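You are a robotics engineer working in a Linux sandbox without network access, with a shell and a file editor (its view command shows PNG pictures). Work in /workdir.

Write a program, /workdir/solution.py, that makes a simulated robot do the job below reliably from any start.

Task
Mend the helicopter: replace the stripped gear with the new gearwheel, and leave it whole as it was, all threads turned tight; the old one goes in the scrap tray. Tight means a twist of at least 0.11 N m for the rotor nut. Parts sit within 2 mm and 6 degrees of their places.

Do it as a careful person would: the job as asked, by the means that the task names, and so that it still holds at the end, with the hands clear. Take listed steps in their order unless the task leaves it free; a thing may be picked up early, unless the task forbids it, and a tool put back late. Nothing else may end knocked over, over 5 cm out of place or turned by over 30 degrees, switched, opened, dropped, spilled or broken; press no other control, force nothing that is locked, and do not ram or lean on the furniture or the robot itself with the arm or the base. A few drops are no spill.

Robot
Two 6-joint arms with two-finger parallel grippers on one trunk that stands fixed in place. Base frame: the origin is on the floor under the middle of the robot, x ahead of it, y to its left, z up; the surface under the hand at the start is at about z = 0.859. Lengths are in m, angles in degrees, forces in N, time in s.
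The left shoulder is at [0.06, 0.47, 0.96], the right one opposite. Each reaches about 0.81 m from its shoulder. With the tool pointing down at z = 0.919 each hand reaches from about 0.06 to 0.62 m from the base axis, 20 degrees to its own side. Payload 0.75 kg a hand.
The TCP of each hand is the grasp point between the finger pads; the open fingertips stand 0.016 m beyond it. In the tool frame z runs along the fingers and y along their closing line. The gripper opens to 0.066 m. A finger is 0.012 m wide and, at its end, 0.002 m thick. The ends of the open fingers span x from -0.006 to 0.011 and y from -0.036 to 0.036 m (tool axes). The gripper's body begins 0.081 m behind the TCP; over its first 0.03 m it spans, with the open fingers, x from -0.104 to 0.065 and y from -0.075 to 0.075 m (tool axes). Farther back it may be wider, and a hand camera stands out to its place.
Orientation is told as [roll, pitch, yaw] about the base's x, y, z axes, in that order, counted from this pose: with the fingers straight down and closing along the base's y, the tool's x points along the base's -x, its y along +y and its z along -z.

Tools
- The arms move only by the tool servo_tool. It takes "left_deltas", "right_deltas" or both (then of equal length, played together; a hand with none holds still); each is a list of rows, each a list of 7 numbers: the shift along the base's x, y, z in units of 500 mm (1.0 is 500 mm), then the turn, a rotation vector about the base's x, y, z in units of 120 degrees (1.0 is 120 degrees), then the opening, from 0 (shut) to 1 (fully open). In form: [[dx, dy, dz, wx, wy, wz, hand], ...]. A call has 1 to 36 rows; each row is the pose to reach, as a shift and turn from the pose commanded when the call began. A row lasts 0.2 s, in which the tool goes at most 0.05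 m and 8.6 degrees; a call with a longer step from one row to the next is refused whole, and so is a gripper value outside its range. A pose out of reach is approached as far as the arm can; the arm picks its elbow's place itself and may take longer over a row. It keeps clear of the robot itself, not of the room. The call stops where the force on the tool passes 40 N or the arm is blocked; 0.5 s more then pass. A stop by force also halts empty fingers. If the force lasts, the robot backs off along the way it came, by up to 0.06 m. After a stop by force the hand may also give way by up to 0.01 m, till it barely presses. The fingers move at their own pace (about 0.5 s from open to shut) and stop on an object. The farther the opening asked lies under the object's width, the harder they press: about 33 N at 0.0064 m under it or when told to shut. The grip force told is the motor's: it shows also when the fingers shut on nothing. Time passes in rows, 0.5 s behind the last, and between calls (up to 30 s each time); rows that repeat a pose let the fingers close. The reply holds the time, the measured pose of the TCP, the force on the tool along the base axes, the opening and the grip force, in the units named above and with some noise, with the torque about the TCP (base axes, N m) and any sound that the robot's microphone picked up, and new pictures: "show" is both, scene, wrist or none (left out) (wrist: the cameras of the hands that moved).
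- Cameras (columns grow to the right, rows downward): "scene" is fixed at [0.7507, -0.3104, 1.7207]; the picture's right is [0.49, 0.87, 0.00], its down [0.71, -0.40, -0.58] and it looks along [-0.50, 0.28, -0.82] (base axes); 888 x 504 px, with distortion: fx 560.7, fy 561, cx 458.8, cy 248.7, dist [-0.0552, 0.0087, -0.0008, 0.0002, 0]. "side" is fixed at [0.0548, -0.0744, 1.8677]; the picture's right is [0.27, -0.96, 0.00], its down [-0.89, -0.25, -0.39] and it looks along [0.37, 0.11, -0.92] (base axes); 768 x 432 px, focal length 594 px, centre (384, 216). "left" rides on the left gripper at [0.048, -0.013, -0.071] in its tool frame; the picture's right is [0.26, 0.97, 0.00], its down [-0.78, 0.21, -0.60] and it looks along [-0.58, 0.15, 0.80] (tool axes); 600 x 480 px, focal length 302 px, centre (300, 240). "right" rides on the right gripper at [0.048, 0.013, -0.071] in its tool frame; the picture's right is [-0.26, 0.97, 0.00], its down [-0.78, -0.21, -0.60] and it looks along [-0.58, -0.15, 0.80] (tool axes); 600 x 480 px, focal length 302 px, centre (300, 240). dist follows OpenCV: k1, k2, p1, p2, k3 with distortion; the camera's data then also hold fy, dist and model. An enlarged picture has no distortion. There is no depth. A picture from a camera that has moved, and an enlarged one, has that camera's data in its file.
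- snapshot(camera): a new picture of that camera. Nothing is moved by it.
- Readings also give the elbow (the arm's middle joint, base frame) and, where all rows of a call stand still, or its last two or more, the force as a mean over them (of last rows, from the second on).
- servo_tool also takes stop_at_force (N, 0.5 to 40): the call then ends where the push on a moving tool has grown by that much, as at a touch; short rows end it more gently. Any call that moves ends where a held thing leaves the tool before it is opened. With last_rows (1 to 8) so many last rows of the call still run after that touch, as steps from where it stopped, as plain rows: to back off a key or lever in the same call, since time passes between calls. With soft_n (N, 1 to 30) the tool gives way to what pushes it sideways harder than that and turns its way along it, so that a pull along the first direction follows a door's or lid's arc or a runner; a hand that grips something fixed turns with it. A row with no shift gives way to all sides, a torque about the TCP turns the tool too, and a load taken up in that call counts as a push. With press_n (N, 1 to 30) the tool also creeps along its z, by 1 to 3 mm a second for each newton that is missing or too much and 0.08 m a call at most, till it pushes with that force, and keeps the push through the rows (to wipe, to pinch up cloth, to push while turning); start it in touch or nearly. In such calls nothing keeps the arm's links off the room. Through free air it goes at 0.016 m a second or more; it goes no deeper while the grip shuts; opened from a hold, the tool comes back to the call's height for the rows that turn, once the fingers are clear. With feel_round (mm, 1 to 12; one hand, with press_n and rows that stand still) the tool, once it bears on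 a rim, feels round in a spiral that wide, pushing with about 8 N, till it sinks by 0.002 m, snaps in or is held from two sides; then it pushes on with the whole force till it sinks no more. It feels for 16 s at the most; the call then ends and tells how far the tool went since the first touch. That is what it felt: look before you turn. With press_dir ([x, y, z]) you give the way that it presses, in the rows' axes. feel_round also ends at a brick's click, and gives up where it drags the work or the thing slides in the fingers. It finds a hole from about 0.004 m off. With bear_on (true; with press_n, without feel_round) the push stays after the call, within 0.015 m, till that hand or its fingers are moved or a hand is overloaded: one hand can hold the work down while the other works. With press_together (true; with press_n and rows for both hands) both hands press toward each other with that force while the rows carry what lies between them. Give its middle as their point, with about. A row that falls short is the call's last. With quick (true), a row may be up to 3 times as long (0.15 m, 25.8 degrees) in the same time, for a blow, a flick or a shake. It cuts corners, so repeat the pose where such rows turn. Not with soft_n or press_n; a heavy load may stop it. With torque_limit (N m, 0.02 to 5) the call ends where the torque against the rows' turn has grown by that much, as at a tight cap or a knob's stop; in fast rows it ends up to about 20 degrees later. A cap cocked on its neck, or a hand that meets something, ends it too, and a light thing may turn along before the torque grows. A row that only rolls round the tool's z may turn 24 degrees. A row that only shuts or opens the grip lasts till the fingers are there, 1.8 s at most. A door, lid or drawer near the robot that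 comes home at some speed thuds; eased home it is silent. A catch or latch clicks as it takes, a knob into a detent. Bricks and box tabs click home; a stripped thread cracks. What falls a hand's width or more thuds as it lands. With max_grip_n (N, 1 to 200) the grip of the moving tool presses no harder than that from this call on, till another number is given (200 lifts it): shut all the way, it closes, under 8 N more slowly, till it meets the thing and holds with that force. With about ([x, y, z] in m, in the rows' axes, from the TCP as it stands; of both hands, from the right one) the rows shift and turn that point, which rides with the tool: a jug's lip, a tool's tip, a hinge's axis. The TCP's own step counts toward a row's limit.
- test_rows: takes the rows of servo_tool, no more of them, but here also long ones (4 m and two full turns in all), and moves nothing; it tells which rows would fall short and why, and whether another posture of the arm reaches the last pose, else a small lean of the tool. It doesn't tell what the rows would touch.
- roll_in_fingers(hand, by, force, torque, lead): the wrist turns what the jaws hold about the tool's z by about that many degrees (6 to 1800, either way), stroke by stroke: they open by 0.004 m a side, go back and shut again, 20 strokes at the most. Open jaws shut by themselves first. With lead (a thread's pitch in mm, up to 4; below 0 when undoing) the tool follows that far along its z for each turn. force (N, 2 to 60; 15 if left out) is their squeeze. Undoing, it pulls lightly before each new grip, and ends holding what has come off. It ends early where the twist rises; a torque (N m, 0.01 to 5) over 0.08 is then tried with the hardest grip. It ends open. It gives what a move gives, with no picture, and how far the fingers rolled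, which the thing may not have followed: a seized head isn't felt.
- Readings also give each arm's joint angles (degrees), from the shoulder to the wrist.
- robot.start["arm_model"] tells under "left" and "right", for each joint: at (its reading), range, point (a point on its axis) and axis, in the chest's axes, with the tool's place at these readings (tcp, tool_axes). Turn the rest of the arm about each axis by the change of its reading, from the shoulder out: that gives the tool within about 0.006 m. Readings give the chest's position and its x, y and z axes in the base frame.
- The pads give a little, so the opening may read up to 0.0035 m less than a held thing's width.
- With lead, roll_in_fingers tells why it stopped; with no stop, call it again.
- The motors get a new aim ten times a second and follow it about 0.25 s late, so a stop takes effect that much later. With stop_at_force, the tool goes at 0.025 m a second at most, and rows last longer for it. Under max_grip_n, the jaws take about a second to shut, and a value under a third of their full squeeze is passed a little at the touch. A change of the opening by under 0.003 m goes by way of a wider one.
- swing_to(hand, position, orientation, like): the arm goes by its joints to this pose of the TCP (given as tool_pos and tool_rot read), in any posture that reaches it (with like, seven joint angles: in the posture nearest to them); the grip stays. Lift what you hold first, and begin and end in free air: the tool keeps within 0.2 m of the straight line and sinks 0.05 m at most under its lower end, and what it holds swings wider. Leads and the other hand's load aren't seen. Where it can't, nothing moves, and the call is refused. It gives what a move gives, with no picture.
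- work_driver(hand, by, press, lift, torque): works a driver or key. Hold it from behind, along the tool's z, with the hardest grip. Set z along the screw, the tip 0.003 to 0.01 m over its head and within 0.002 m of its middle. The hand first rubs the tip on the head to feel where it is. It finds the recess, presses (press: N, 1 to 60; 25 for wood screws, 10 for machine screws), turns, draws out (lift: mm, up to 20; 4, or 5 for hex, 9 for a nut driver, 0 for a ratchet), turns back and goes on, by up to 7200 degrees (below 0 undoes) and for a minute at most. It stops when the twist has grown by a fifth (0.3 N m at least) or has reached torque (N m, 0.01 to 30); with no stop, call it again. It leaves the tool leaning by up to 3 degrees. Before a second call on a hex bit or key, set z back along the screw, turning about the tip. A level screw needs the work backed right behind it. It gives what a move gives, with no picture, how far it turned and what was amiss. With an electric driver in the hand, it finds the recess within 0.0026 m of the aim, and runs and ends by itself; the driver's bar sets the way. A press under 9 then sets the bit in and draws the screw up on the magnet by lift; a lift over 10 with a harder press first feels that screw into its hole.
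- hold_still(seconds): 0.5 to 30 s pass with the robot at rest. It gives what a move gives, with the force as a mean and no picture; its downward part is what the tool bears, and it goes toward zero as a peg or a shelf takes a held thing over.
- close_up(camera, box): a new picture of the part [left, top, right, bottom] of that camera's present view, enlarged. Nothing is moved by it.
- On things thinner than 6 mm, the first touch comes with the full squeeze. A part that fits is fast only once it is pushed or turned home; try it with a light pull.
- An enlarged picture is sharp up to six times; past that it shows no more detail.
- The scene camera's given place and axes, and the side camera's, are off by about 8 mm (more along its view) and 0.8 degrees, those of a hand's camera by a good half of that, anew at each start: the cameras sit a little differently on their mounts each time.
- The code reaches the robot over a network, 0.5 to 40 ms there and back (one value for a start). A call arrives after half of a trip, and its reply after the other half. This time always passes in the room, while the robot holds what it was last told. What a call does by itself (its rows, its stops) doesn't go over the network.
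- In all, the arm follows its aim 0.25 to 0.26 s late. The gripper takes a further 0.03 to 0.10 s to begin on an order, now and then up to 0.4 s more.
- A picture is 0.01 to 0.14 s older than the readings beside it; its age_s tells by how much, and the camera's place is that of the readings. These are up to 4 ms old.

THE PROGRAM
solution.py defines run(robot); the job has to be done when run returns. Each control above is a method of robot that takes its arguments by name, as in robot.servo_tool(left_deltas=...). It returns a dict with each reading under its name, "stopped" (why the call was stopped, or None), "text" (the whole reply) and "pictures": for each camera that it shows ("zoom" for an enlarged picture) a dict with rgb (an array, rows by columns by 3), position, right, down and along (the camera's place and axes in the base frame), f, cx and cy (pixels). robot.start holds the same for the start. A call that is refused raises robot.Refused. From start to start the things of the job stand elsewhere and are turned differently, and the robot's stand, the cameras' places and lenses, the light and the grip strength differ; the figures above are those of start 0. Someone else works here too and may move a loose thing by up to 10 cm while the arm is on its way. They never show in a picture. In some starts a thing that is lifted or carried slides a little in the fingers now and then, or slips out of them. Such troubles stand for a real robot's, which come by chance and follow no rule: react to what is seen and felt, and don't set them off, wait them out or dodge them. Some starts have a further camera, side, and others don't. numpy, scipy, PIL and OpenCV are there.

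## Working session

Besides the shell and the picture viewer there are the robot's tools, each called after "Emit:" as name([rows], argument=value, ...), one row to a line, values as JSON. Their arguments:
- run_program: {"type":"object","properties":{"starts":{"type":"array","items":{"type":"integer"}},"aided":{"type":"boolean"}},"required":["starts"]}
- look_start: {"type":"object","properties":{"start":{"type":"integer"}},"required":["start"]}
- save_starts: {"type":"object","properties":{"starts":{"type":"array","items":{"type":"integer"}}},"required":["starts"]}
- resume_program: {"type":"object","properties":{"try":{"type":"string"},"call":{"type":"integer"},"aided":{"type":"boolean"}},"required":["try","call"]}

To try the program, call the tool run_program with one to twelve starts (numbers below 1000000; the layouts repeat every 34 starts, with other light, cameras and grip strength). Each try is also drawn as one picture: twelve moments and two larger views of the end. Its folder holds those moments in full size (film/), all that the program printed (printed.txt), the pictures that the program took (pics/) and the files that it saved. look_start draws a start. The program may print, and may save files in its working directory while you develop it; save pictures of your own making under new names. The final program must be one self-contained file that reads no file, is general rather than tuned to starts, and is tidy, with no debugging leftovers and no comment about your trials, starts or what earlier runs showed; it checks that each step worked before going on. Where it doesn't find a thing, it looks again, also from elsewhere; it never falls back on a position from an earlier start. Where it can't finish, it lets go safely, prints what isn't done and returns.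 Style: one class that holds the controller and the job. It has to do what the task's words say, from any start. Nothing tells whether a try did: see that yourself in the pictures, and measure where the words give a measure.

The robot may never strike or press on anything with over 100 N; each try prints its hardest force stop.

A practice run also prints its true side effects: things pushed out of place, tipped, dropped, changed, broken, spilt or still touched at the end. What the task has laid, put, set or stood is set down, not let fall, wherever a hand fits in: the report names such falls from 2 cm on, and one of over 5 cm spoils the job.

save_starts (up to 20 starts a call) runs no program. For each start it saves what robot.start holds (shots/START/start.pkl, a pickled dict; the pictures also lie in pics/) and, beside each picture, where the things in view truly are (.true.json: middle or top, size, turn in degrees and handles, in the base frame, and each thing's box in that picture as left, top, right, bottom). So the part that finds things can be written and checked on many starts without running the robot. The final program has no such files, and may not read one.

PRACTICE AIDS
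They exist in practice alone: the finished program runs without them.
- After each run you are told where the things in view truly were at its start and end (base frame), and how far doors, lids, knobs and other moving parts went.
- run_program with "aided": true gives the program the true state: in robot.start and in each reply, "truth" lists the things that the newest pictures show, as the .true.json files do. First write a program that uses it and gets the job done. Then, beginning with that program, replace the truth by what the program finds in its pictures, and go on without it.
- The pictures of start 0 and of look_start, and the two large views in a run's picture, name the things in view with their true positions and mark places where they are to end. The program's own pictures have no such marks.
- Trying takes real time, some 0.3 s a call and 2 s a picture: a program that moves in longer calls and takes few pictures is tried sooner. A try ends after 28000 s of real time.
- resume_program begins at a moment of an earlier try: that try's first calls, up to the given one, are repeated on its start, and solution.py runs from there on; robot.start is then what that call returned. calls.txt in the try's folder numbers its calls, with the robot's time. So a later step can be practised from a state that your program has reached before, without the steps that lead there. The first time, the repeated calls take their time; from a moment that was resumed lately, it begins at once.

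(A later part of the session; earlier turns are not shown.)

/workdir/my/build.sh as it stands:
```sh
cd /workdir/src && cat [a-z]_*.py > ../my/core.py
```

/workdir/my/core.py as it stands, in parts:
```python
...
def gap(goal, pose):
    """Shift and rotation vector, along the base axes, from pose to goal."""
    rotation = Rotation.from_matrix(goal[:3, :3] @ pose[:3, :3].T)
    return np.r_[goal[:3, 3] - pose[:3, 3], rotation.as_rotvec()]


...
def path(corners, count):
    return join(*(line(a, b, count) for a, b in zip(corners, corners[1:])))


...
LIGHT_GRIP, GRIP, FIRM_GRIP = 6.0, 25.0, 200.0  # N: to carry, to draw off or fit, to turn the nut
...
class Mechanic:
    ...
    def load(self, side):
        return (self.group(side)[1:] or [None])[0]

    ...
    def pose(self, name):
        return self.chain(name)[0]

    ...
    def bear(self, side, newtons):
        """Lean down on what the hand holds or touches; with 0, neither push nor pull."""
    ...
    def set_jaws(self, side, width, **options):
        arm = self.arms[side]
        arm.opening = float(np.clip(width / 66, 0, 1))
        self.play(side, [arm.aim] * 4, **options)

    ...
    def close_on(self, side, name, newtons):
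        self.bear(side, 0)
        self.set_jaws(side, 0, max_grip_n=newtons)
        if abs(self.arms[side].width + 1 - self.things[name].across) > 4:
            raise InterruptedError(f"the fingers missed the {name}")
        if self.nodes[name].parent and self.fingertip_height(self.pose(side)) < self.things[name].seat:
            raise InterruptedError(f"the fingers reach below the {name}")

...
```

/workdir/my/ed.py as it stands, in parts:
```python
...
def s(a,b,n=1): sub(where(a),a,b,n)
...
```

View /workdir/my/m.png

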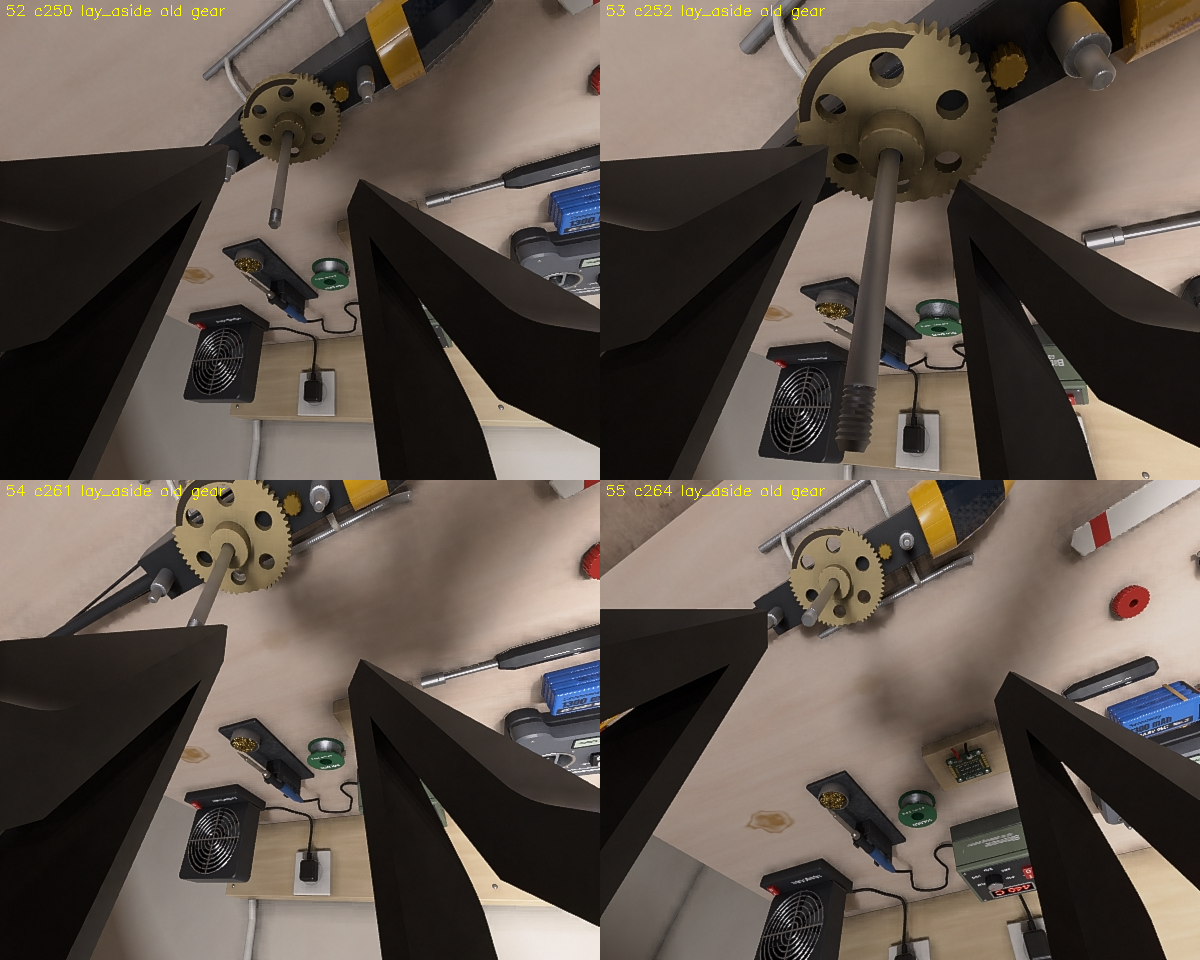

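```bash
cd /workdir; grep -n "def close_on" -A24 src/h_handling.py; cat src/c_models.py | sed -n 1,144p; cat my/ed.py
```

```text
78:    def close_on(self, side, name, newtons):
79-        self.bear(side, 0)
80-        self.set_jaws(side, 0, max_grip_n=newtons)
81-        if abs(self.arms[side].width + 1 - self.things[name].across) > 4:
82-            raise InterruptedError(f"the fingers missed the {name}")
83-        if self.nodes[name].parent and self.fingertip_height(self.pose(side)) < self.things[name].seat:
84-            raise InterruptedError(f"the fingers reach below the {name}")
85-
86-    def take_hold(self, side, name):
87-        """From now on a part goes with the hand, in the middle between the pads."""
88-        hold = inv(self.pose(side)) @ self.pose(name)
89-        hold[1, 3] = 0
90-        self.place(name, side, hold, spread((1, 0.3, 1), 1.5))
91-
92-    def reach_for(self, side, name, stretching=False):
93-        grip = self.choose_grip(side, name, stretching)
94-        if not grip:
95-            raise RuntimeError(f"the {name} is out of reach")
96-        self.approach(side, name, lambda: self.grip_pose(name, *grip))
97-
98-    def pick(self, side, name, stretching=False):
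99-        """Grip a part and draw it off the mast, or lift it from the bench."""
100-        self.reach_for(side, name, stretching)
101-        mounted = self.nodes[name].parent == "helicopter"
102-        self.close_on(side, name, GRIP if mounted else LIGHT_GRIP)

MAST_TOP, PIN_TOP, THREAD_TOP, THREAD_FOOT, TRAY_FLOOR = 141.0, 80.0, 137.5, 132.0, 4.0


def finger_shape(side):
    """One finger in the tool's axes, its pad at y = 0."""
    far, near, back = (-1.14, 0, 16), (8.7, 0, 16), (8.7, side * 1.7, 16)
    far_root, back_root = (-15.1, side * 3.8, -24), (16.8, side * 19.2, -24)
    return join(
        line(far, near, 6), line(far, far_root, 14), line(back, back_root, 14),
        solid([far, near, back, (-1.14, side * 1.7, 16), far_root, back_root,
               (16.8, side * 3.8, -24), (-15.1, side * 19.2, -24)]),
        solid([(x, side * y, -24) for x in (-15.1, 16.8) for y in (3.8, 19.2)]
              + [(x, side * y, -60) for x in (-20, 22) for y in (4, 34)]))


def body_shape():
    """The airframe: the origin is on the bench under the mast, the nose along +y."""
    canopy = [(0, 62, 64), (10, 62, 61), (18, 62, 53), (20, 62, 43), (10, 62, 25), (0, 80, 64),
              (12, 80, 60), (22, 80, 43), (10, 80, 22), (12, 115, 38), (0, 131, 33)]
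    flank = [(62, 21), (62, 52), (-64, 52), (-64, 36), (-40, 21)]
    pieces = [
        rod((0, -70, 42.2), (0, -240, 42.2), 4.1, 16), box((-2.8, 2.8), (-240, -64), (39.4, 45)),
        box((-16, 4), (-280, -235), (15, 90)),
        rod((0, 0, 54), (0, 0, 131), 2.95, 12), ring(MAST_TOP, 2, 8), drum(52, MAST_TOP, 2.8),
        line((-13.8, -63.9, 52), (13.8, -63.9, 52), 5), ring(60, 4.2, 10, 0, 37),
        solid([(x, y, z) for x in (-14, 14) for y, z in flank]),
        solid([(s * x, y, z) for s in (1, -1) for x, y, z in canopy])]
    for s in (1, -1):
        pieces += [
            rod((s * 40, -55, 2.5), (s * 40, 68, 2.5), 2.5, 14),
            line((s * 13.8, -63.9, 52), (s * 13.8, 60, 52), 14),
            line((s * 13.8, -40, 20.7), (s * 13.8, 60, 20.7), 10),
            line((s * 13.8, -63.9, 36), (s * 13.8, -40, 20.7), 3),
            rod((0, s * 52, 54), (0, s * 52, 68), 4.5, 3), drum(52, 70, 4.5, 0, s * 52),
            ring(70, 4.5, 10, 0, s * 52), ring(PIN_TOP, 2.2, 6, 0, s * 52),
            path([(s * x, 62.5, z) for x, z in [(0, 64.4), (10.4, 61.4), (18.2, 52.8), (20.5, 43)]], 3),
            path([(s * x, 80, z) for x, z in [(0, 63.7), (10.9, 60.7), (19, 52)]], 3)]
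        for y in (-32.3, 45.6):
            pieces += [rod((s * 17, y, 22.2), (s * 29, y, 19.9), 2, 2),
                       rod((s * 31, y, 19), (s * 38, y, 10.3), 2, 2)]
    return join(*pieces)


def gear_shape():
    holes = [ring(7.2, 4.45, 8, x, y) for x, y, _ in ring(0, 20.4, 6).points]
    return join(ring(0, 31.7, 30), ring(7.2, 31.7, 30), drum(0, 7.2, 30.5),
                disc(7.2, 17, 9.9, 16), ring(17, 3.3, 8), *holes)


def bridge_shape():
    pieces = [box((-10, 10), (-58, 58), (0, 4.8)), disc(4.8, 14, 10, 16), ring(14, 3.35, 8)]
    for s in (1, -1):
        pieces += [line((s * 10, -54, z), (s * 10, 54, z), 14) for z in (0, 4.8)]
        pieces += [path([(x, s * y, 4.8) for x, y in [(-10, 56.2), (-6.2, 60.1), (6.2, 60.1), (10, 56.2)]], 2),
                   ring(4.8, 2.8, 6, 0, s * 52.1)]
    return join(*pieces)


def swashplate_shape():
    links = [join(ball(end, 2.2), rod(end * (0.81, 0.81, 1), end * (0.9, 0.9, 1), 1.0, 2))
             for end in ring(6.8, 20.9, 6).points[::2]]
    return join(disc(2.4, 10.8, 16.8, 24), ring(16, 13, 20), drum(12.5, 16, 13),
                ring(18, 8, 14), drum(16, 18, 8), ring(18, 3.35, 8), *links)


def head_shape():
    blade = [(6.5, 34), (-4, 34), (-15.5, 60), (-15.5, 168), (0, 176), (6.5, 172)]
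    pieces = [rod((0, 0, 1), (0, 0, 16), 8.9, 4), disc(0, 30, 8.9, 16), ring(30, 3.35, 8)]
    for s in (1, -1):
        grip = [(4.7, 10), (4.7, 35.7), (-4.7, 35.7), (-4.7, 10)]
        paddle = [(53.9, 9.35), (77.8, 9.35), (77.8, -9.35), (53.9, -9.35), (53.9, 9.35)]
        pieces += [
            path([(x, s * y, 26.1) for x, y in grip], 4), box((-4.7, 4.7), (s * 5, s * 35.7), (18, 26.1)),
            path([(s * x, y, 9.4) for x, y in paddle], 4), box((s * 54, s * 78), (-9.4, 9.4), (6.8, 9.4)),
            solid([(s * x, s * y, z) for z in (21, 23) for x, y in blade])]
        pieces += [line((x, s * 10, 18), (x, s * 34, 18), 4) for x in (4.7, -4.7)]
        pieces += [line((s * x, s * 62, 22.2), (s * x, s * 160, 22.2), 10) for x in (6.5, -15.45)]
        pieces += [line((s * 6.5, s * y, 23.2), (-s * 15.45, s * y, 23.2), 4) for y in (150.6, 160.8)]
    return join(*pieces)


def nut_shape():
    return join(disc(4.6, 13, 12.65, 24), ring(13, 3.4, 10), rod((0, 0, 5), (0, 0, 12), 12.65, 2),
                disc(0, 4.6, 6.7, 14), ring(0, 3.4, 10), rod((0, 0, 0), (0, 0, 4.6), 6.7, 2))


def tray_shape():
    wall = join(line((55, -44, 26), (55, 44, 26), 10), line((52, -44, 26), (52, 44, 26), 10),
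                line((55, -44, 0), (55, 44, 0), 6), box((52, 55), (-52, 52), (0, 26)))
    return join(*(posed(wall, upright(degrees=degrees)) for degrees in (0, 90, 180, 270)))


def room_for_hand(points, width):
    """How far points, given in the tool's axes, keep from the sides of the fingers, the gripper and its camera."""
    x, y, z = points.T
    up = np.clip(16 - z, 0, 76)
    # x from, x to, half breadth, lowest z
    sections = [(-4 - 0.35 * up, 12 + 0.2 * up, width / 2 + 4.5 + 0.44 * up, 16),
                (-30, 30, 75, -76), (-104, 65, 50, -81), (25, 88, 42, -52)]
    return min(np.max([back - x, x - front, np.abs(y) - half], axis=0)[z < bottom + 6].min(initial=25)
               for back, front, half, bottom in sections)


def thing(shape, colour, paint, period, **more):
    """paint: points that show the colour; period: degrees of turn after which it looks the same."""
    more.setdefault("top", ring(bulk(shape)[:, 2].max(), 4, 12).points)
    return SimpleNamespace(shape=shape, bulk=bulk(shape), colour=colour, paint=paint, period=period, **more)


def gear(colour):
    return thing(gear_shape(), colour, ring(7.2, 13.5, 12).points, 60,
                 seat=52, grip=9.5, across=20, square=False, leans=(0, 10, 20, 30), top=ring(7.2, 25, 24).points)


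def nut_lying(quarters, middle, period, grip):
    """The nut tipped over by quarter turns; middle is the height of its knurled rim's centre."""
    return thing(posed(nut_shape(), tipped(90 * quarters, 8.8, middle)), "red", ring(middle + 3, 4, 8).points, period,
                 seat=132, grip=grip, across=25, square=quarters == 1, leans=(0,), quarters=quarters, middle=middle)


NUTS = (nut_lying(0, 8.8, 20, 2.5), nut_lying(1, 12.65, 360, 3.3), nut_lying(2, 4.2, 20, 0.8))

# seat: the height of a part's foot on the mast; grip: that of the fingertips over its foot;
# across: its width there; square: the jaws must close along its x; leans: how the hand may lean;
# top: where a fingertip can press on it without tipping it.
THINGS = {
    "helicopter": thing(body_shape(), "yellow", line((-9, 71, 63), (9, 71, 63), 5).points, 360),
    "scrap tray": thing(tray_shape(), "red", ring(26, 25, 8).points, 90),
    "old gear": gear("yellow"),
    "new gear": gear("plain"),
    "bridge": thing(bridge_shape(), "plain", line((0, -48, 5), (0, 48, 5), 8).points, 180,
                    seat=70, grip=3.0, across=20, square=True, leans=(0, 10, 20), top=[(0, -45, 5), (0, 45, 5)]),
    "swashplate": thing(swashplate_shape(), "blue", ring(10.8, 15.3, 12).points, 120,
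                        seat=84, grip=3.5, across=33.6, square=True, leans=(0, 10, 20)),
    "rotor head": thing(head_shape(), "blue", [(0, y, 26.1) for y in (-25, -20, -15, 15, 20, 25)], 180,
                        seat=102, grip=14, across=18, square=True, leans=(0, 10)),
    "nut": NUTS[0],
}
FINGERS = {f"{side} finger {s}": SimpleNamespace(shape=finger_shape(s)) for side in ("left", "right") for s in (1, -1)}
FINGERTIP, FINGER_HEEL = np.array([3.0, 0.0, 16.0]), np.array([8.7, 0.0, 16.0])
STACK = ("old gear", "bridge", "swashplate", "rotor head", "nut")
UNDER_NUT = ("new gear", *STACK[1:-1])
PARTS = ("new gear", *STACK)
def sub(f,a,b,n=1):
    s=open(f).read(); assert s.count(a)==n,(f,a,s.count(a)); open(f,'w').write(s.replace(a,b))
def between(f,a,b,new):
    s=open(f).read(); i=s.index(a); j=s.index(b,i) if b else len(s); open(f,'w').write(s[:i]+new+s[j:])
import glob
def where(a):
    r=[f for f in sorted(glob.glob('/workdir/src/[a-z]_*.py')) if a in open(f).read()]; assert len(r)==1,(a,r); return r[0]
def s(a,b,n=1): sub(where(a),a,b,n)
def btw(a,b,new): between(where(a),a,b,new)
```

```bash
cd /workdir; grep "STEP" runs/038_start245/trace.txt; echo; grep "STEP" runs/038_start246/trace.txt; tail -32 runs/038_start246/trace.txt | cut -c1-200
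```

```text
0 STEP get_ready  t=0
77 STEP undo_nut  t=215
198 STEP lay_aside nut t=410
207 STEP lay_aside rotor head t=430
229 STEP lay_aside swashplate t=473
258 STEP lay_aside bridge t=535
290 STEP lay_aside old gear t=606
314 STEP scrap_old_gear  t=656
358 STEP mount new gear t=750
399 STEP mount bridge t=848
452 STEP straighten  t=976
452 STEP mount swashplate t=976
497 STEP mount rotor head t=1077
534 STEP start_nut  t=1158
571 STEP tighten_nut  t=1229
761 STEP inspect  t=1493
768 STEP unload left t=1502
768 STEP rest left t=1502
770 STEP unload right t=1510
770 STEP rest right t=1510

0 STEP get_ready  t=0
32 STEP undo_nut  t=77
156 STEP lay_aside nut t=273
165 STEP lay_aside rotor head t=293
187 STEP lay_aside swashplate t=338
224 STEP lay_aside bridge t=415
249 STEP lay_aside old gear t=469
271 STEP scrap_old_gear  t=515
312 STEP mount new gear t=601
353 STEP mount bridge t=692
388 STEP straighten  t=767
388 STEP mount swashplate t=767
419 STEP mount rotor head t=835
458 STEP start_nut  t=913
496 STEP tighten_nut  t=981
702 STEP inspect  t=1264
709 STEP unload left t=1272
709 STEP rest left t=1272
711 STEP unload right t=1280
711 STEP rest right t=1280
677   roll -6 turns 0.08 [-148.0, -92.0, -92.0, -92.0] tip [ -4.38  -0.75 135.82] yaw 10.8 tilt 2.6 F [-6.0, 6.9, 7.2] Tz 0.08 w 23.4 g 25.4 
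678   roll -6 turns 0.07 [-153.0, -92.0, -92.0, -92.0] tip [ -4.46  -0.24 135.73] yaw 4.9 tilt 2.6 F [-6.5, 6.2, 7.7] Tz 0.14 w 23.4 g 25.2 
679   roll -6 turns 0.05 [-159.0, -92.0, -92.0, -92.0] tip [ -4.48   0.17 135.64] yaw -1.0 tilt 2.6 F [3.6, -3.5, 14.8] Tz 0.11 w 23.1 g 25.0 
680   roll -6 turns 0.03 [-165.0, -92.0, -92.0, -92.0] tip [ -4.47   0.78 135.45] yaw -7.0 tilt 2.6 F [2.6, -4.4, 15.9] Tz 0.13 w 23.1 g 25.5 
681   see#144 helicopter in None True [0.54] [401.4  81.6 867.6] h -1.4 t 0.1 [0.389, 0.0, 0.938] -92.0 0
682   roll -6 turns 0.02 [-171.0, -92.0, -92.0, -92.0] tip [ -4.39   1.04 135.48] yaw -13.1 tilt 2.6 F [-5.2, 6.5, 7.3] Tz 0.12 w 23.1 g 25.0 
683   roll -6 turns -0.00 [-177.0, -92.0, -92.0, -92.0] tip [ -4.22   1.45 135.29] yaw -19.0 tilt 2.7 F [1.5, -1.2, 13.9] Tz 0.09 w 23.1 g 25.0 
684   roll -6 turns -0.02 [177.0, -92.0, -92.0, -92.0] tip [ -4.01   1.88 135.19] yaw -25.2 tilt 2.7 F [-6.2, 6.4, 8.5] Tz 0.13 w 23.1 g 24.9 
685   roll -6 turns -0.03 [171.0, -93.0, -92.0, -92.0] tip [ -3.81   2.32 135.08] yaw -31.0 tilt 2.9 F [-2.8, 3.9, 9.6] Tz 0.14 w 23.1 g 24.7 
686   see#145 helicopter in None True [0.52] [401.5  81.7 867.6] h -1.5 t 0.1 [0.389, 0.0, 0.938] -92.0 0
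687   roll -6 turns -0.05 [166.0, -93.0, -92.0, -92.0] tip [ -3.48   2.3  134.93] yaw -37.0 tilt 2.8 F [-3.3, 3.8, 9.9] Tz 0.09 w 23.1 g 24.8 
688   roll -6 turns -0.07 [160.0, -93.0, -92.0, -92.0] tip [ -3.15   2.66 134.82] yaw -42.9 tilt 3.1 F [-4.3, 6.0, 8.8] Tz 0.1 w 23.1 g 25.1 
689   roll -6 turns -0.08 [154.0, -93.0, -93.0, -92.0] tip [ -2.71   2.89 134.72] yaw -49.0 tilt 3.1 F [-4.9, 5.2, 7.3] Tz 0.13 w 23.1 g 25.1 
690   roll -6 turns -0.10 [149.0, -93.0, -93.0, -92.0] tip [ -2.13   3.05 133.92] yaw -55.0 tilt 2.9 F [4.3, -4.5, 15.7] Tz 0.19 w 23.1 g 25.1 
691   see#146 helicopter in None True [0.52] [401.8  81.5 867.6] h -1.7 t 0.1 [0.389, 0.0, 0.938] -92.0 0
692   roll -6 turns -0.12 [144.0, -93.0, -93.0, -92.0] tip [ -2.09   3.42 133.75] yaw -60.7 tilt 2.9 F [3.6, -4.4, 13.7] Tz 0.24 w 23.1 g 25.1 
693   see#147 helicopter in None True [0.48] [401.9  81.5 867.6] h -1.7 t 0.1 [0.389, 0.0, 0.938] -92.0 0
694   roll -6 turns -0.13 [139.0, -93.0, -93.0, -92.0] tip [ -1.71   3.54 133.58] yaw -66.6 tilt 2.9 F [-0.4, 0.8, 10.3] Tz 0.21 w 23.4 g 25.2 
695   see#148 helicopter in None True [0.46, 0.46, 0.46] [402.   81.5 867.6] h -1.6 t 0.1 [0.389, 0.0, 0.938] -92.0 0
696   roll -6 turns -0.15 [133.0, -94.0, -94.0, -93.0] tip [ -1.12   3.09 133.41] yaw -72.7 tilt 2.7 F [3.9, -4.0, 12.7] Tz 0.25 w 23.4 g 25.0 
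697   see#149 helicopter in None True [0.47, 0.47, 0.46] [402.2  81.1 867.6] h -3.0 t 0.1 [0.388, 0.0, 0.938] -93.0 0
698   roll -6 turns -0.17 [128.0, -97.0, -96.0, -96.0] tip [ -1.39   3.94 133.  ] yaw -78.5 tilt 2.9 F [4.5, -4.7, 12.5] Tz 0.32 w 23.5 g 24.8 
699   see#150 helicopter in None True [0.5] [401.9  81.3 867.6] h -5.6 t 0.1 [0.385, 0.0, 0.938] -96.0 0
702 STEP inspect  t=1264
705   see#151 helicopter in None True [0.55] [401.1  81.5 867.5] h -6.4 t 0.1 [0.383, 0.001, 0.938] -97.0 0
707   see#152 helicopter in None True [0.51] [401.4  82.1 867.6] h -6.6 t 0.1 [0.383, 0.001, 0.938] -97.0 0
708   see#153 helicopter in None True [0.51] [401.4  82.1 867.6] h -6.3 t 0.1 [0.383, 0.001, 0.938] -97.0 0
708   see#153 nut/0 in helicopter True [0.61] [  0.1  -0.  132.1] h -0.0 t 0.0 [0.392, 0.079, 1.006] 127.0 0
709 STEP unload left t=1272
709 STEP rest left t=1272
711 STEP unload right t=1280
711 STEP rest right t=1280
```

```bash
cd /workdir; cp -r src my/src_v5; cp my/core.py my/core_v5.py; python3 - <<'E'
import sys; sys.path.insert(0,'my')
from ed import *
s('''    def close_on(self, side, name, newtons):
        self.bear(side, 0)
        self.set_jaws(side, 0, max_grip_n=newtons)
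''','''    def close_on(self, side, name, newtons, width=0):
        self.bear(side, 0)
        self.set_jaws(side, width, max_grip_n=newtons)
''')
s('''        self.close_on(side, name, GRIP if mounted else LIGHT_GRIP)
''','''        if mounted:  # should the part slip, fully shut jaws would seize the mast and lift the helicopter
            self.close_on(side, name, GRIP, self.things[name].across - SQUEEZE)
        else:
            self.close_on(side, name, LIGHT_GRIP)
''')
s('''GAPE = 16.0  # how much wider than a part the jaws open round it
''','''GAPE, SQUEEZE = 16.0, 8.5  # how much wider than a part the jaws open round it, and how much narrower they press
''')
s('''            if arm.opening == 0 and not self.load(side):''','''            if arm.opening * 66 < max(arm.width - 2, 1) and not self.load(side):''')
s('''            if base == "helicopter" and norm(gap(self.pose(base), before)[:2]) > 25:''','''            if base == "helicopter" and not self.mishaps and norm(gap(self.pose(base), before)[:2]) > 25:''')
E
bash my/build.sh; grep -n "max_grip_n\|arm.opening\|\.opening" my/core.py
```

```text
938:        if self.arms[side].opening < 1 and not self.load(side):
1061:                deltas.append([*delta.tolist(), arm.opening])
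1195:        arm.opening = float(np.clip(width / 66, 0, 1))
1200:            if arm.opening * 66 < max(arm.width - 2, 1) and not self.load(side):
1296:        self.set_jaws(side, width, max_grip_n=newtons)
1327:        self.set_jaws(side, 0, max_grip_n=LIGHT_GRIP)
1468:        self.set_jaws("left", 0, max_grip_n=GRIP)
1637:        self.set_jaws("left", 0, max_grip_n=LIGHT_GRIP)
```

```bash
cd /workdir; bash my/build.sh; diff my/core_v5.py my/core.py; cat solution.py | head -5; ls runs | tail -3
```

```text
491c491
< GAPE = 16.0  # how much wider than a part the jaws open round it
---
> GAPE, SQUEEZE = 16.0, 8.5  # how much wider than a part the jaws open round it, and how much narrower they press
1001c1001
<             if base == "helicopter" and norm(gap(self.pose(base), before)[:2]) > 25:
---
>             if base == "helicopter" and not self.mishaps and norm(gap(self.pose(base), before)[:2]) > 25:
1200c1200
<             if arm.opening == 0 and not self.load(side):
---
>             if arm.opening * 66 < max(arm.width - 2, 1) and not self.load(side):
1294c1294
<     def close_on(self, side, name, newtons):
---
>     def close_on(self, side, name, newtons, width=0):
1296c1296
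<         self.set_jaws(side, 0, max_grip_n=newtons)
---
>         self.set_jaws(side, width, max_grip_n=newtons)
1318c1318,1321
<         self.close_on(side, name, GRIP if mounted else LIGHT_GRIP)
---
>         if mounted:  # should the part slip, fully shut jaws would seize the mast and lift the helicopter
>             self.close_on(side, name, GRIP, self.things[name].across - SQUEEZE)
>         else:
>             self.close_on(side, name, LIGHT_GRIP)
import sys; sys.path.insert(0,'/workdir/my')
from dev import *
def run(robot): main(robot,lambda m:m.repair())
038_start247
038_start248
038_start249
```

Emit:
run_program(starts=[241,236,230,245], aided=true)

```text
start 241: the program ran to its end; ended at 1323 s after 708 calls; force stops 0; side effects: none; picture: runs/039_start241/film.png
truly, at the start (base frame, m): gearwheel middle [0.318, 0.236, 0.876], turned 133.0 degrees; bearing bridge middle [0.448, 0.12, 0.945], turned -90.0 degrees; swashplate middle [0.448, 0.12, 0.961], turned -90.0 degrees; rotor head middle [0.448, 0.12, 0.985], turned -90.0 degrees; rotor nut middle [0.448, 0.12, 1.006], turned -90.0 degrees; stripped gear middle [0.448, 0.12, 0.928], turned -90.0 degrees; scrap tray top [0.413, -0.265, 0.872], turned -90.0 degrees; model helicopter middle [0.448, 0.042, 0.938], turned -90.0 degrees; scrap tray middle [0.413, -0.265, 0.881], turned -90.0 degrees; nut driver middle [0.605, 0.27, 0.877], turned 180.0 degrees; speed controller board middle [0.64, 0.14, 0.882], turned -90.0 degrees
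truly, at the end (base frame, m): gearwheel middle [0.443, 0.125, 0.928], turned 139.0 degrees; bearing bridge middle [0.444, 0.125, 0.945], turned -100.0 degrees; swashplate middle [0.444, 0.125, 0.961], turned -101.0 degrees; rotor head middle [0.443, 0.125, 0.985], turned -101.0 degrees; rotor nut middle [0.443, 0.125, 1.006], turned 127.0 degrees; stripped gear middle [0.415, -0.263, 0.88], turned -149.0 degrees; scrap tray top [0.413, -0.265, 0.872], turned -90.0 degrees; white battery plug middle [0.607, 0.56, 0.872], turned 179.0 degrees; white battery minus lead middle [0.609, 0.633, 0.872]; white battery plus lead middle [0.616, 0.633, 0.872]; scrap tray middle [0.413, -0.265, 0.881], turned -90.0 degrees; flight battery middle [0.608, 0.729, 0.883], turned -91.0 degrees
truly, parts that move: pitch stick turns from 0 (shut) to 27 (open) degrees: -0 at the start, -0 to -0 on the way, -0 at the end; roll gimbal turns from 0 (shut) to 25 (open) degrees: 0 at the start, 0 to 0 on the way, 0 at the end; tape measure hook slides from 0 (shut) to 50 (open) mm: -0 at the start, -0 to -0 on the way, -0 at the end; rear left motor turns from 0 (shut) to 360 (open) degrees: -0 at the start, -0 to -0 on the way, -0 at the end; temperature dial turns from 0 (shut) to 240 (open) degrees: 0 at the start, 0 to 0 on the way, 0 at the end; throttle stick turns from -27 (shut) to 27 (open) degrees: -27 at the start, -27 to -27 on the way, -27 at the end; transmitter power switch turns from -12 (shut) to 12 (open) degrees: -12 at the start, -12 to -12 on the way, -12 at the end; yaw gimbal turns from 0 (shut) to 25 (open) degrees: 0 at the start, 0 to 0 on the way, 0 at the end
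Trying again: the old gear was not where it had been.
The nut is tight at about 0.21 N m.
The helicopter is mended.

start 236: the program ran to its end; ended at 1310 s after 731 calls; force stops 0; side effects: none; picture: runs/039_start236/film.png
truly, at the start (base frame, m): gearwheel middle [0.404, 0.316, 0.876], turned 99.0 degrees; bearing bridge middle [0.448, 0.12, 0.945], turned -90.0 degrees; swashplate middle [0.448, 0.12, 0.961], turned -90.0 degrees; rotor head middle [0.448, 0.12, 0.985], turned -90.0 degrees; rotor nut middle [0.448, 0.12, 1.006], turned -90.0 degrees; stripped gear middle [0.448, 0.12, 0.928], turned -90.0 degrees; scrap tray top [0.413, -0.265, 0.872], turned -90.0 degrees; model helicopter middle [0.448, 0.042, 0.938], turned -90.0 degrees; scrap tray middle [0.413, -0.265, 0.881], turned -90.0 degrees; nut driver middle [0.605, 0.27, 0.877], turned 180.0 degrees; flight battery middle [0.665, 0.341, 0.883], turned 91.0 degrees; speed controller board middle [0.64, 0.14, 0.882], turned -90.0 degrees
truly, at the end (base frame, m): gearwheel middle [0.433, 0.131, 0.928], turned 87.0 degrees; bearing bridge middle [0.433, 0.132, 0.945], turned -92.0 degrees; swashplate middle [0.433, 0.132, 0.961], turned -92.0 degrees; rotor head middle [0.433, 0.132, 0.985], turned -92.0 degrees; rotor nut middle [0.433, 0.131, 1.006], turned 137.0 degrees; stripped gear middle [0.416, -0.264, 0.88], turned -150.0 degrees; scrap tray top [0.413, -0.265, 0.872], turned -90.0 degrees; white battery plug middle [0.607, 0.56, 0.872], turned 179.0 degrees; white battery minus lead middle [0.609, 0.633, 0.872]; white battery plus lead middle [0.616, 0.633, 0.872]; scrap tray middle [0.413, -0.265, 0.881], turned -90.0 degrees; flight battery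 middle [0.608, 0.729, 0.883], turned -91.0 degrees
truly, parts that move: pitch stick turns from 0 (shut) to 27 (open) degrees: -0 at the start, -0 to -0 on the way, -0 at the end; roll gimbal turns from 0 (shut) to 25 (open) degrees: 0 at the start, 0 to 0 on the way, 0 at the end; tape measure hook slides from 0 (shut) to 50 (open) mm: -0 at the start, -0 to -0 on the way, -0 at the end; rear left motor turns from 0 (shut) to 360 (open) degrees: -0 at the start, -0 to -0 on the way, -0 at the end; throttle stick turns from -27 (shut) to 27 (open) degrees: -27 at the start, -27 to -27 on the way, -27 at the end; temperature dial turns from 0 (shut) to 240 (open) degrees: 0 at the start, 0 to 0 on the way, 0 at the end; transmitter power switch turns from -12 (shut) to 12 (open) degrees: -12 at the start, -12 to -12 on the way, -12 at the end; yaw gimbal turns from 0 (shut) to 25 (open) degrees: 0 at the start, 0 to 0 on the way, 0 at the end
The nut is tight at about 0.18 N m.
The helicopter is mended.

start 230: the program ran to its end; ended at 1341 s after 689 calls; force stops 0; side effects: none; picture: runs/039_start230/film.png
truly, at the start (base frame, m): gearwheel middle [0.437, 0.431, 0.876], turned -93.0 degrees; bearing bridge middle [0.498, 0.22, 0.945], turned -90.0 degrees; swashplate middle [0.498, 0.22, 0.961], turned -90.0 degrees; rotor head middle [0.498, 0.22, 0.985], turned -90.0 degrees; rotor nut middle [0.498, 0.22, 1.006], turned -90.0 degrees; stripped gear middle [0.498, 0.22, 0.928], turned -90.0 degrees; scrap tray top [0.463, -0.165, 0.872], turned -90.0 degrees; model helicopter middle [0.498, 0.142, 0.938], turned -90.0 degrees; scrap tray middle [0.463, -0.165, 0.881], turned -90.0 degrees
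truly, at the end (base frame, m): gearwheel middle [0.491, 0.223, 0.928], turned -90.0 degrees; bearing bridge middle [0.49, 0.223, 0.945], turned -91.0 degrees; swashplate middle [0.49, 0.223, 0.961], turned -91.0 degrees; rotor head middle [0.49, 0.223, 0.985], turned -92.0 degrees; rotor nut middle [0.49, 0.223, 1.006], turned 63.0 degrees; stripped gear middle [0.462, -0.165, 0.88], turned -90.0 degrees; scrap tray top [0.463, -0.165, 0.872], turned -90.0 degrees
truly, parts that move: pitch stick turns from 0 (shut) to 27 (open) degrees: -0 at the start, -0 to -0 on the way, -0 at the end; soldering station switch turns from -12 (shut) to 12 (open) degrees: -12 at the start, -12 to -12 on the way, -12 at the end; roll gimbal turns from 0 (shut) to 25 (open) degrees: 0 at the start, 0 to 0 on the way, 0 at the end; tape measure hook slides from 0 (shut) to 50 (open) mm: -0 at the start, -0 to -0 on the way, -0 at the end; temperature dial turns from 0 (shut) to 240 (open) degrees: 0 at the start, 0 to 0 on the way, 0 at the end; throttle stick turns from -27 (shut) to 27 (open) degrees: -27 at the start, -27 to -27 on the way, -27 at the end; transmitter power switch turns from -12 (shut) to 12 (open) degrees: -12 at the start, -12 to -12 on the way, -12 at the end; yaw gimbal turns from 0 (shut) to 25 (open) degrees: 0 at the start, 0 to 0 on the way, 0 at the end
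Trying again: the old gear was not where it had been.
The nut is tight at about 0.22 N m.
The helicopter is mended.

start 245: the program ran to its end; ended at 1497 s after 762 calls; force stops 0; side effects: none; picture: runs/039_start245/film.png
truly, at the start (base frame, m): gearwheel middle [0.333, 0.234, 0.876], turned 158.0 degrees; bearing bridge middle [0.448, 0.12, 0.945], turned -90.0 degrees; swashplate middle [0.448, 0.12, 0.961], turned -90.0 degrees; rotor head middle [0.448, 0.12, 0.985], turned -90.0 degrees; rotor nut middle [0.448, 0.12, 1.006], turned -90.0 degrees; stripped gear middle [0.448, 0.12, 0.928], turned -90.0 degrees; scrap tray top [0.413, -0.265, 0.872], turned -90.0 degrees; model helicopter middle [0.448, 0.042, 0.938], turned -90.0 degrees; scrap tray middle [0.413, -0.265, 0.881], turned -90.0 degrees; nut driver middle [0.605, 0.27, 0.877], turned 180.0 degrees; speed controller board middle [0.64, 0.14, 0.882], turned -90.0 degrees
truly, at the end (base frame, m): gearwheel middle [0.44, 0.126, 0.928], turned 147.0 degrees; bearing bridge middle [0.44, 0.126, 0.945], turned -94.0 degrees; swashplate middle [0.44, 0.126, 0.961], turned -94.0 degrees; rotor head middle [0.44, 0.126, 0.985], turned -94.0 degrees; rotor nut middle [0.44, 0.126, 1.006], turned 137.0 degrees; stripped gear middle [0.414, -0.273, 0.88], turned -89.0 degrees; scrap tray top [0.413, -0.265, 0.872], turned -90.0 degrees; white battery plug middle [0.607, 0.56, 0.872], turned 179.0 degrees; white battery minus lead middle [0.609, 0.633, 0.872]; white battery plus lead middle [0.616, 0.633, 0.872]; scrap tray middle [0.413, -0.265, 0.881], turned -90.0 degrees; flight battery middle [0.608, 0.729, 0.883], turned -91.0 degrees
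truly, parts that move: pitch stick turns from 0 (shut) to 27 (open) degrees: -0 at the start, -0 to -0 on the way, -0 at the end; roll gimbal turns from 0 (shut) to 25 (open) degrees: 0 at the start, 0 to 0 on the way, 0 at the end; tape measure hook slides from 0 (shut) to 50 (open) mm: -0 at the start, -0 to -0 on the way, -0 at the end; rear left motor turns from 0 (shut) to 360 (open) degrees: -0 at the start, -0 to -0 on the way, -0 at the end; throttle stick turns from -27 (shut) to 27 (open) degrees: -27 at the start, -27 to -27 on the way, -27 at the end; temperature dial turns from 0 (shut) to 240 (open) degrees: 0 at the start, 0 to 0 on the way, 0 at the end; transmitter power switch turns from -12 (shut) to 12 (open) degrees: -12 at the start, -12 to -12 on the way, -12 at the end; soldering station switch turns from -12 (shut) to 12 (open) degrees: -12 at the start, -12 to -12 on the way, -12 at the end
Trying again: the old gear was not where it had been.
The nut is tight at about 0.20 N m.
The helicopter is mended.
```

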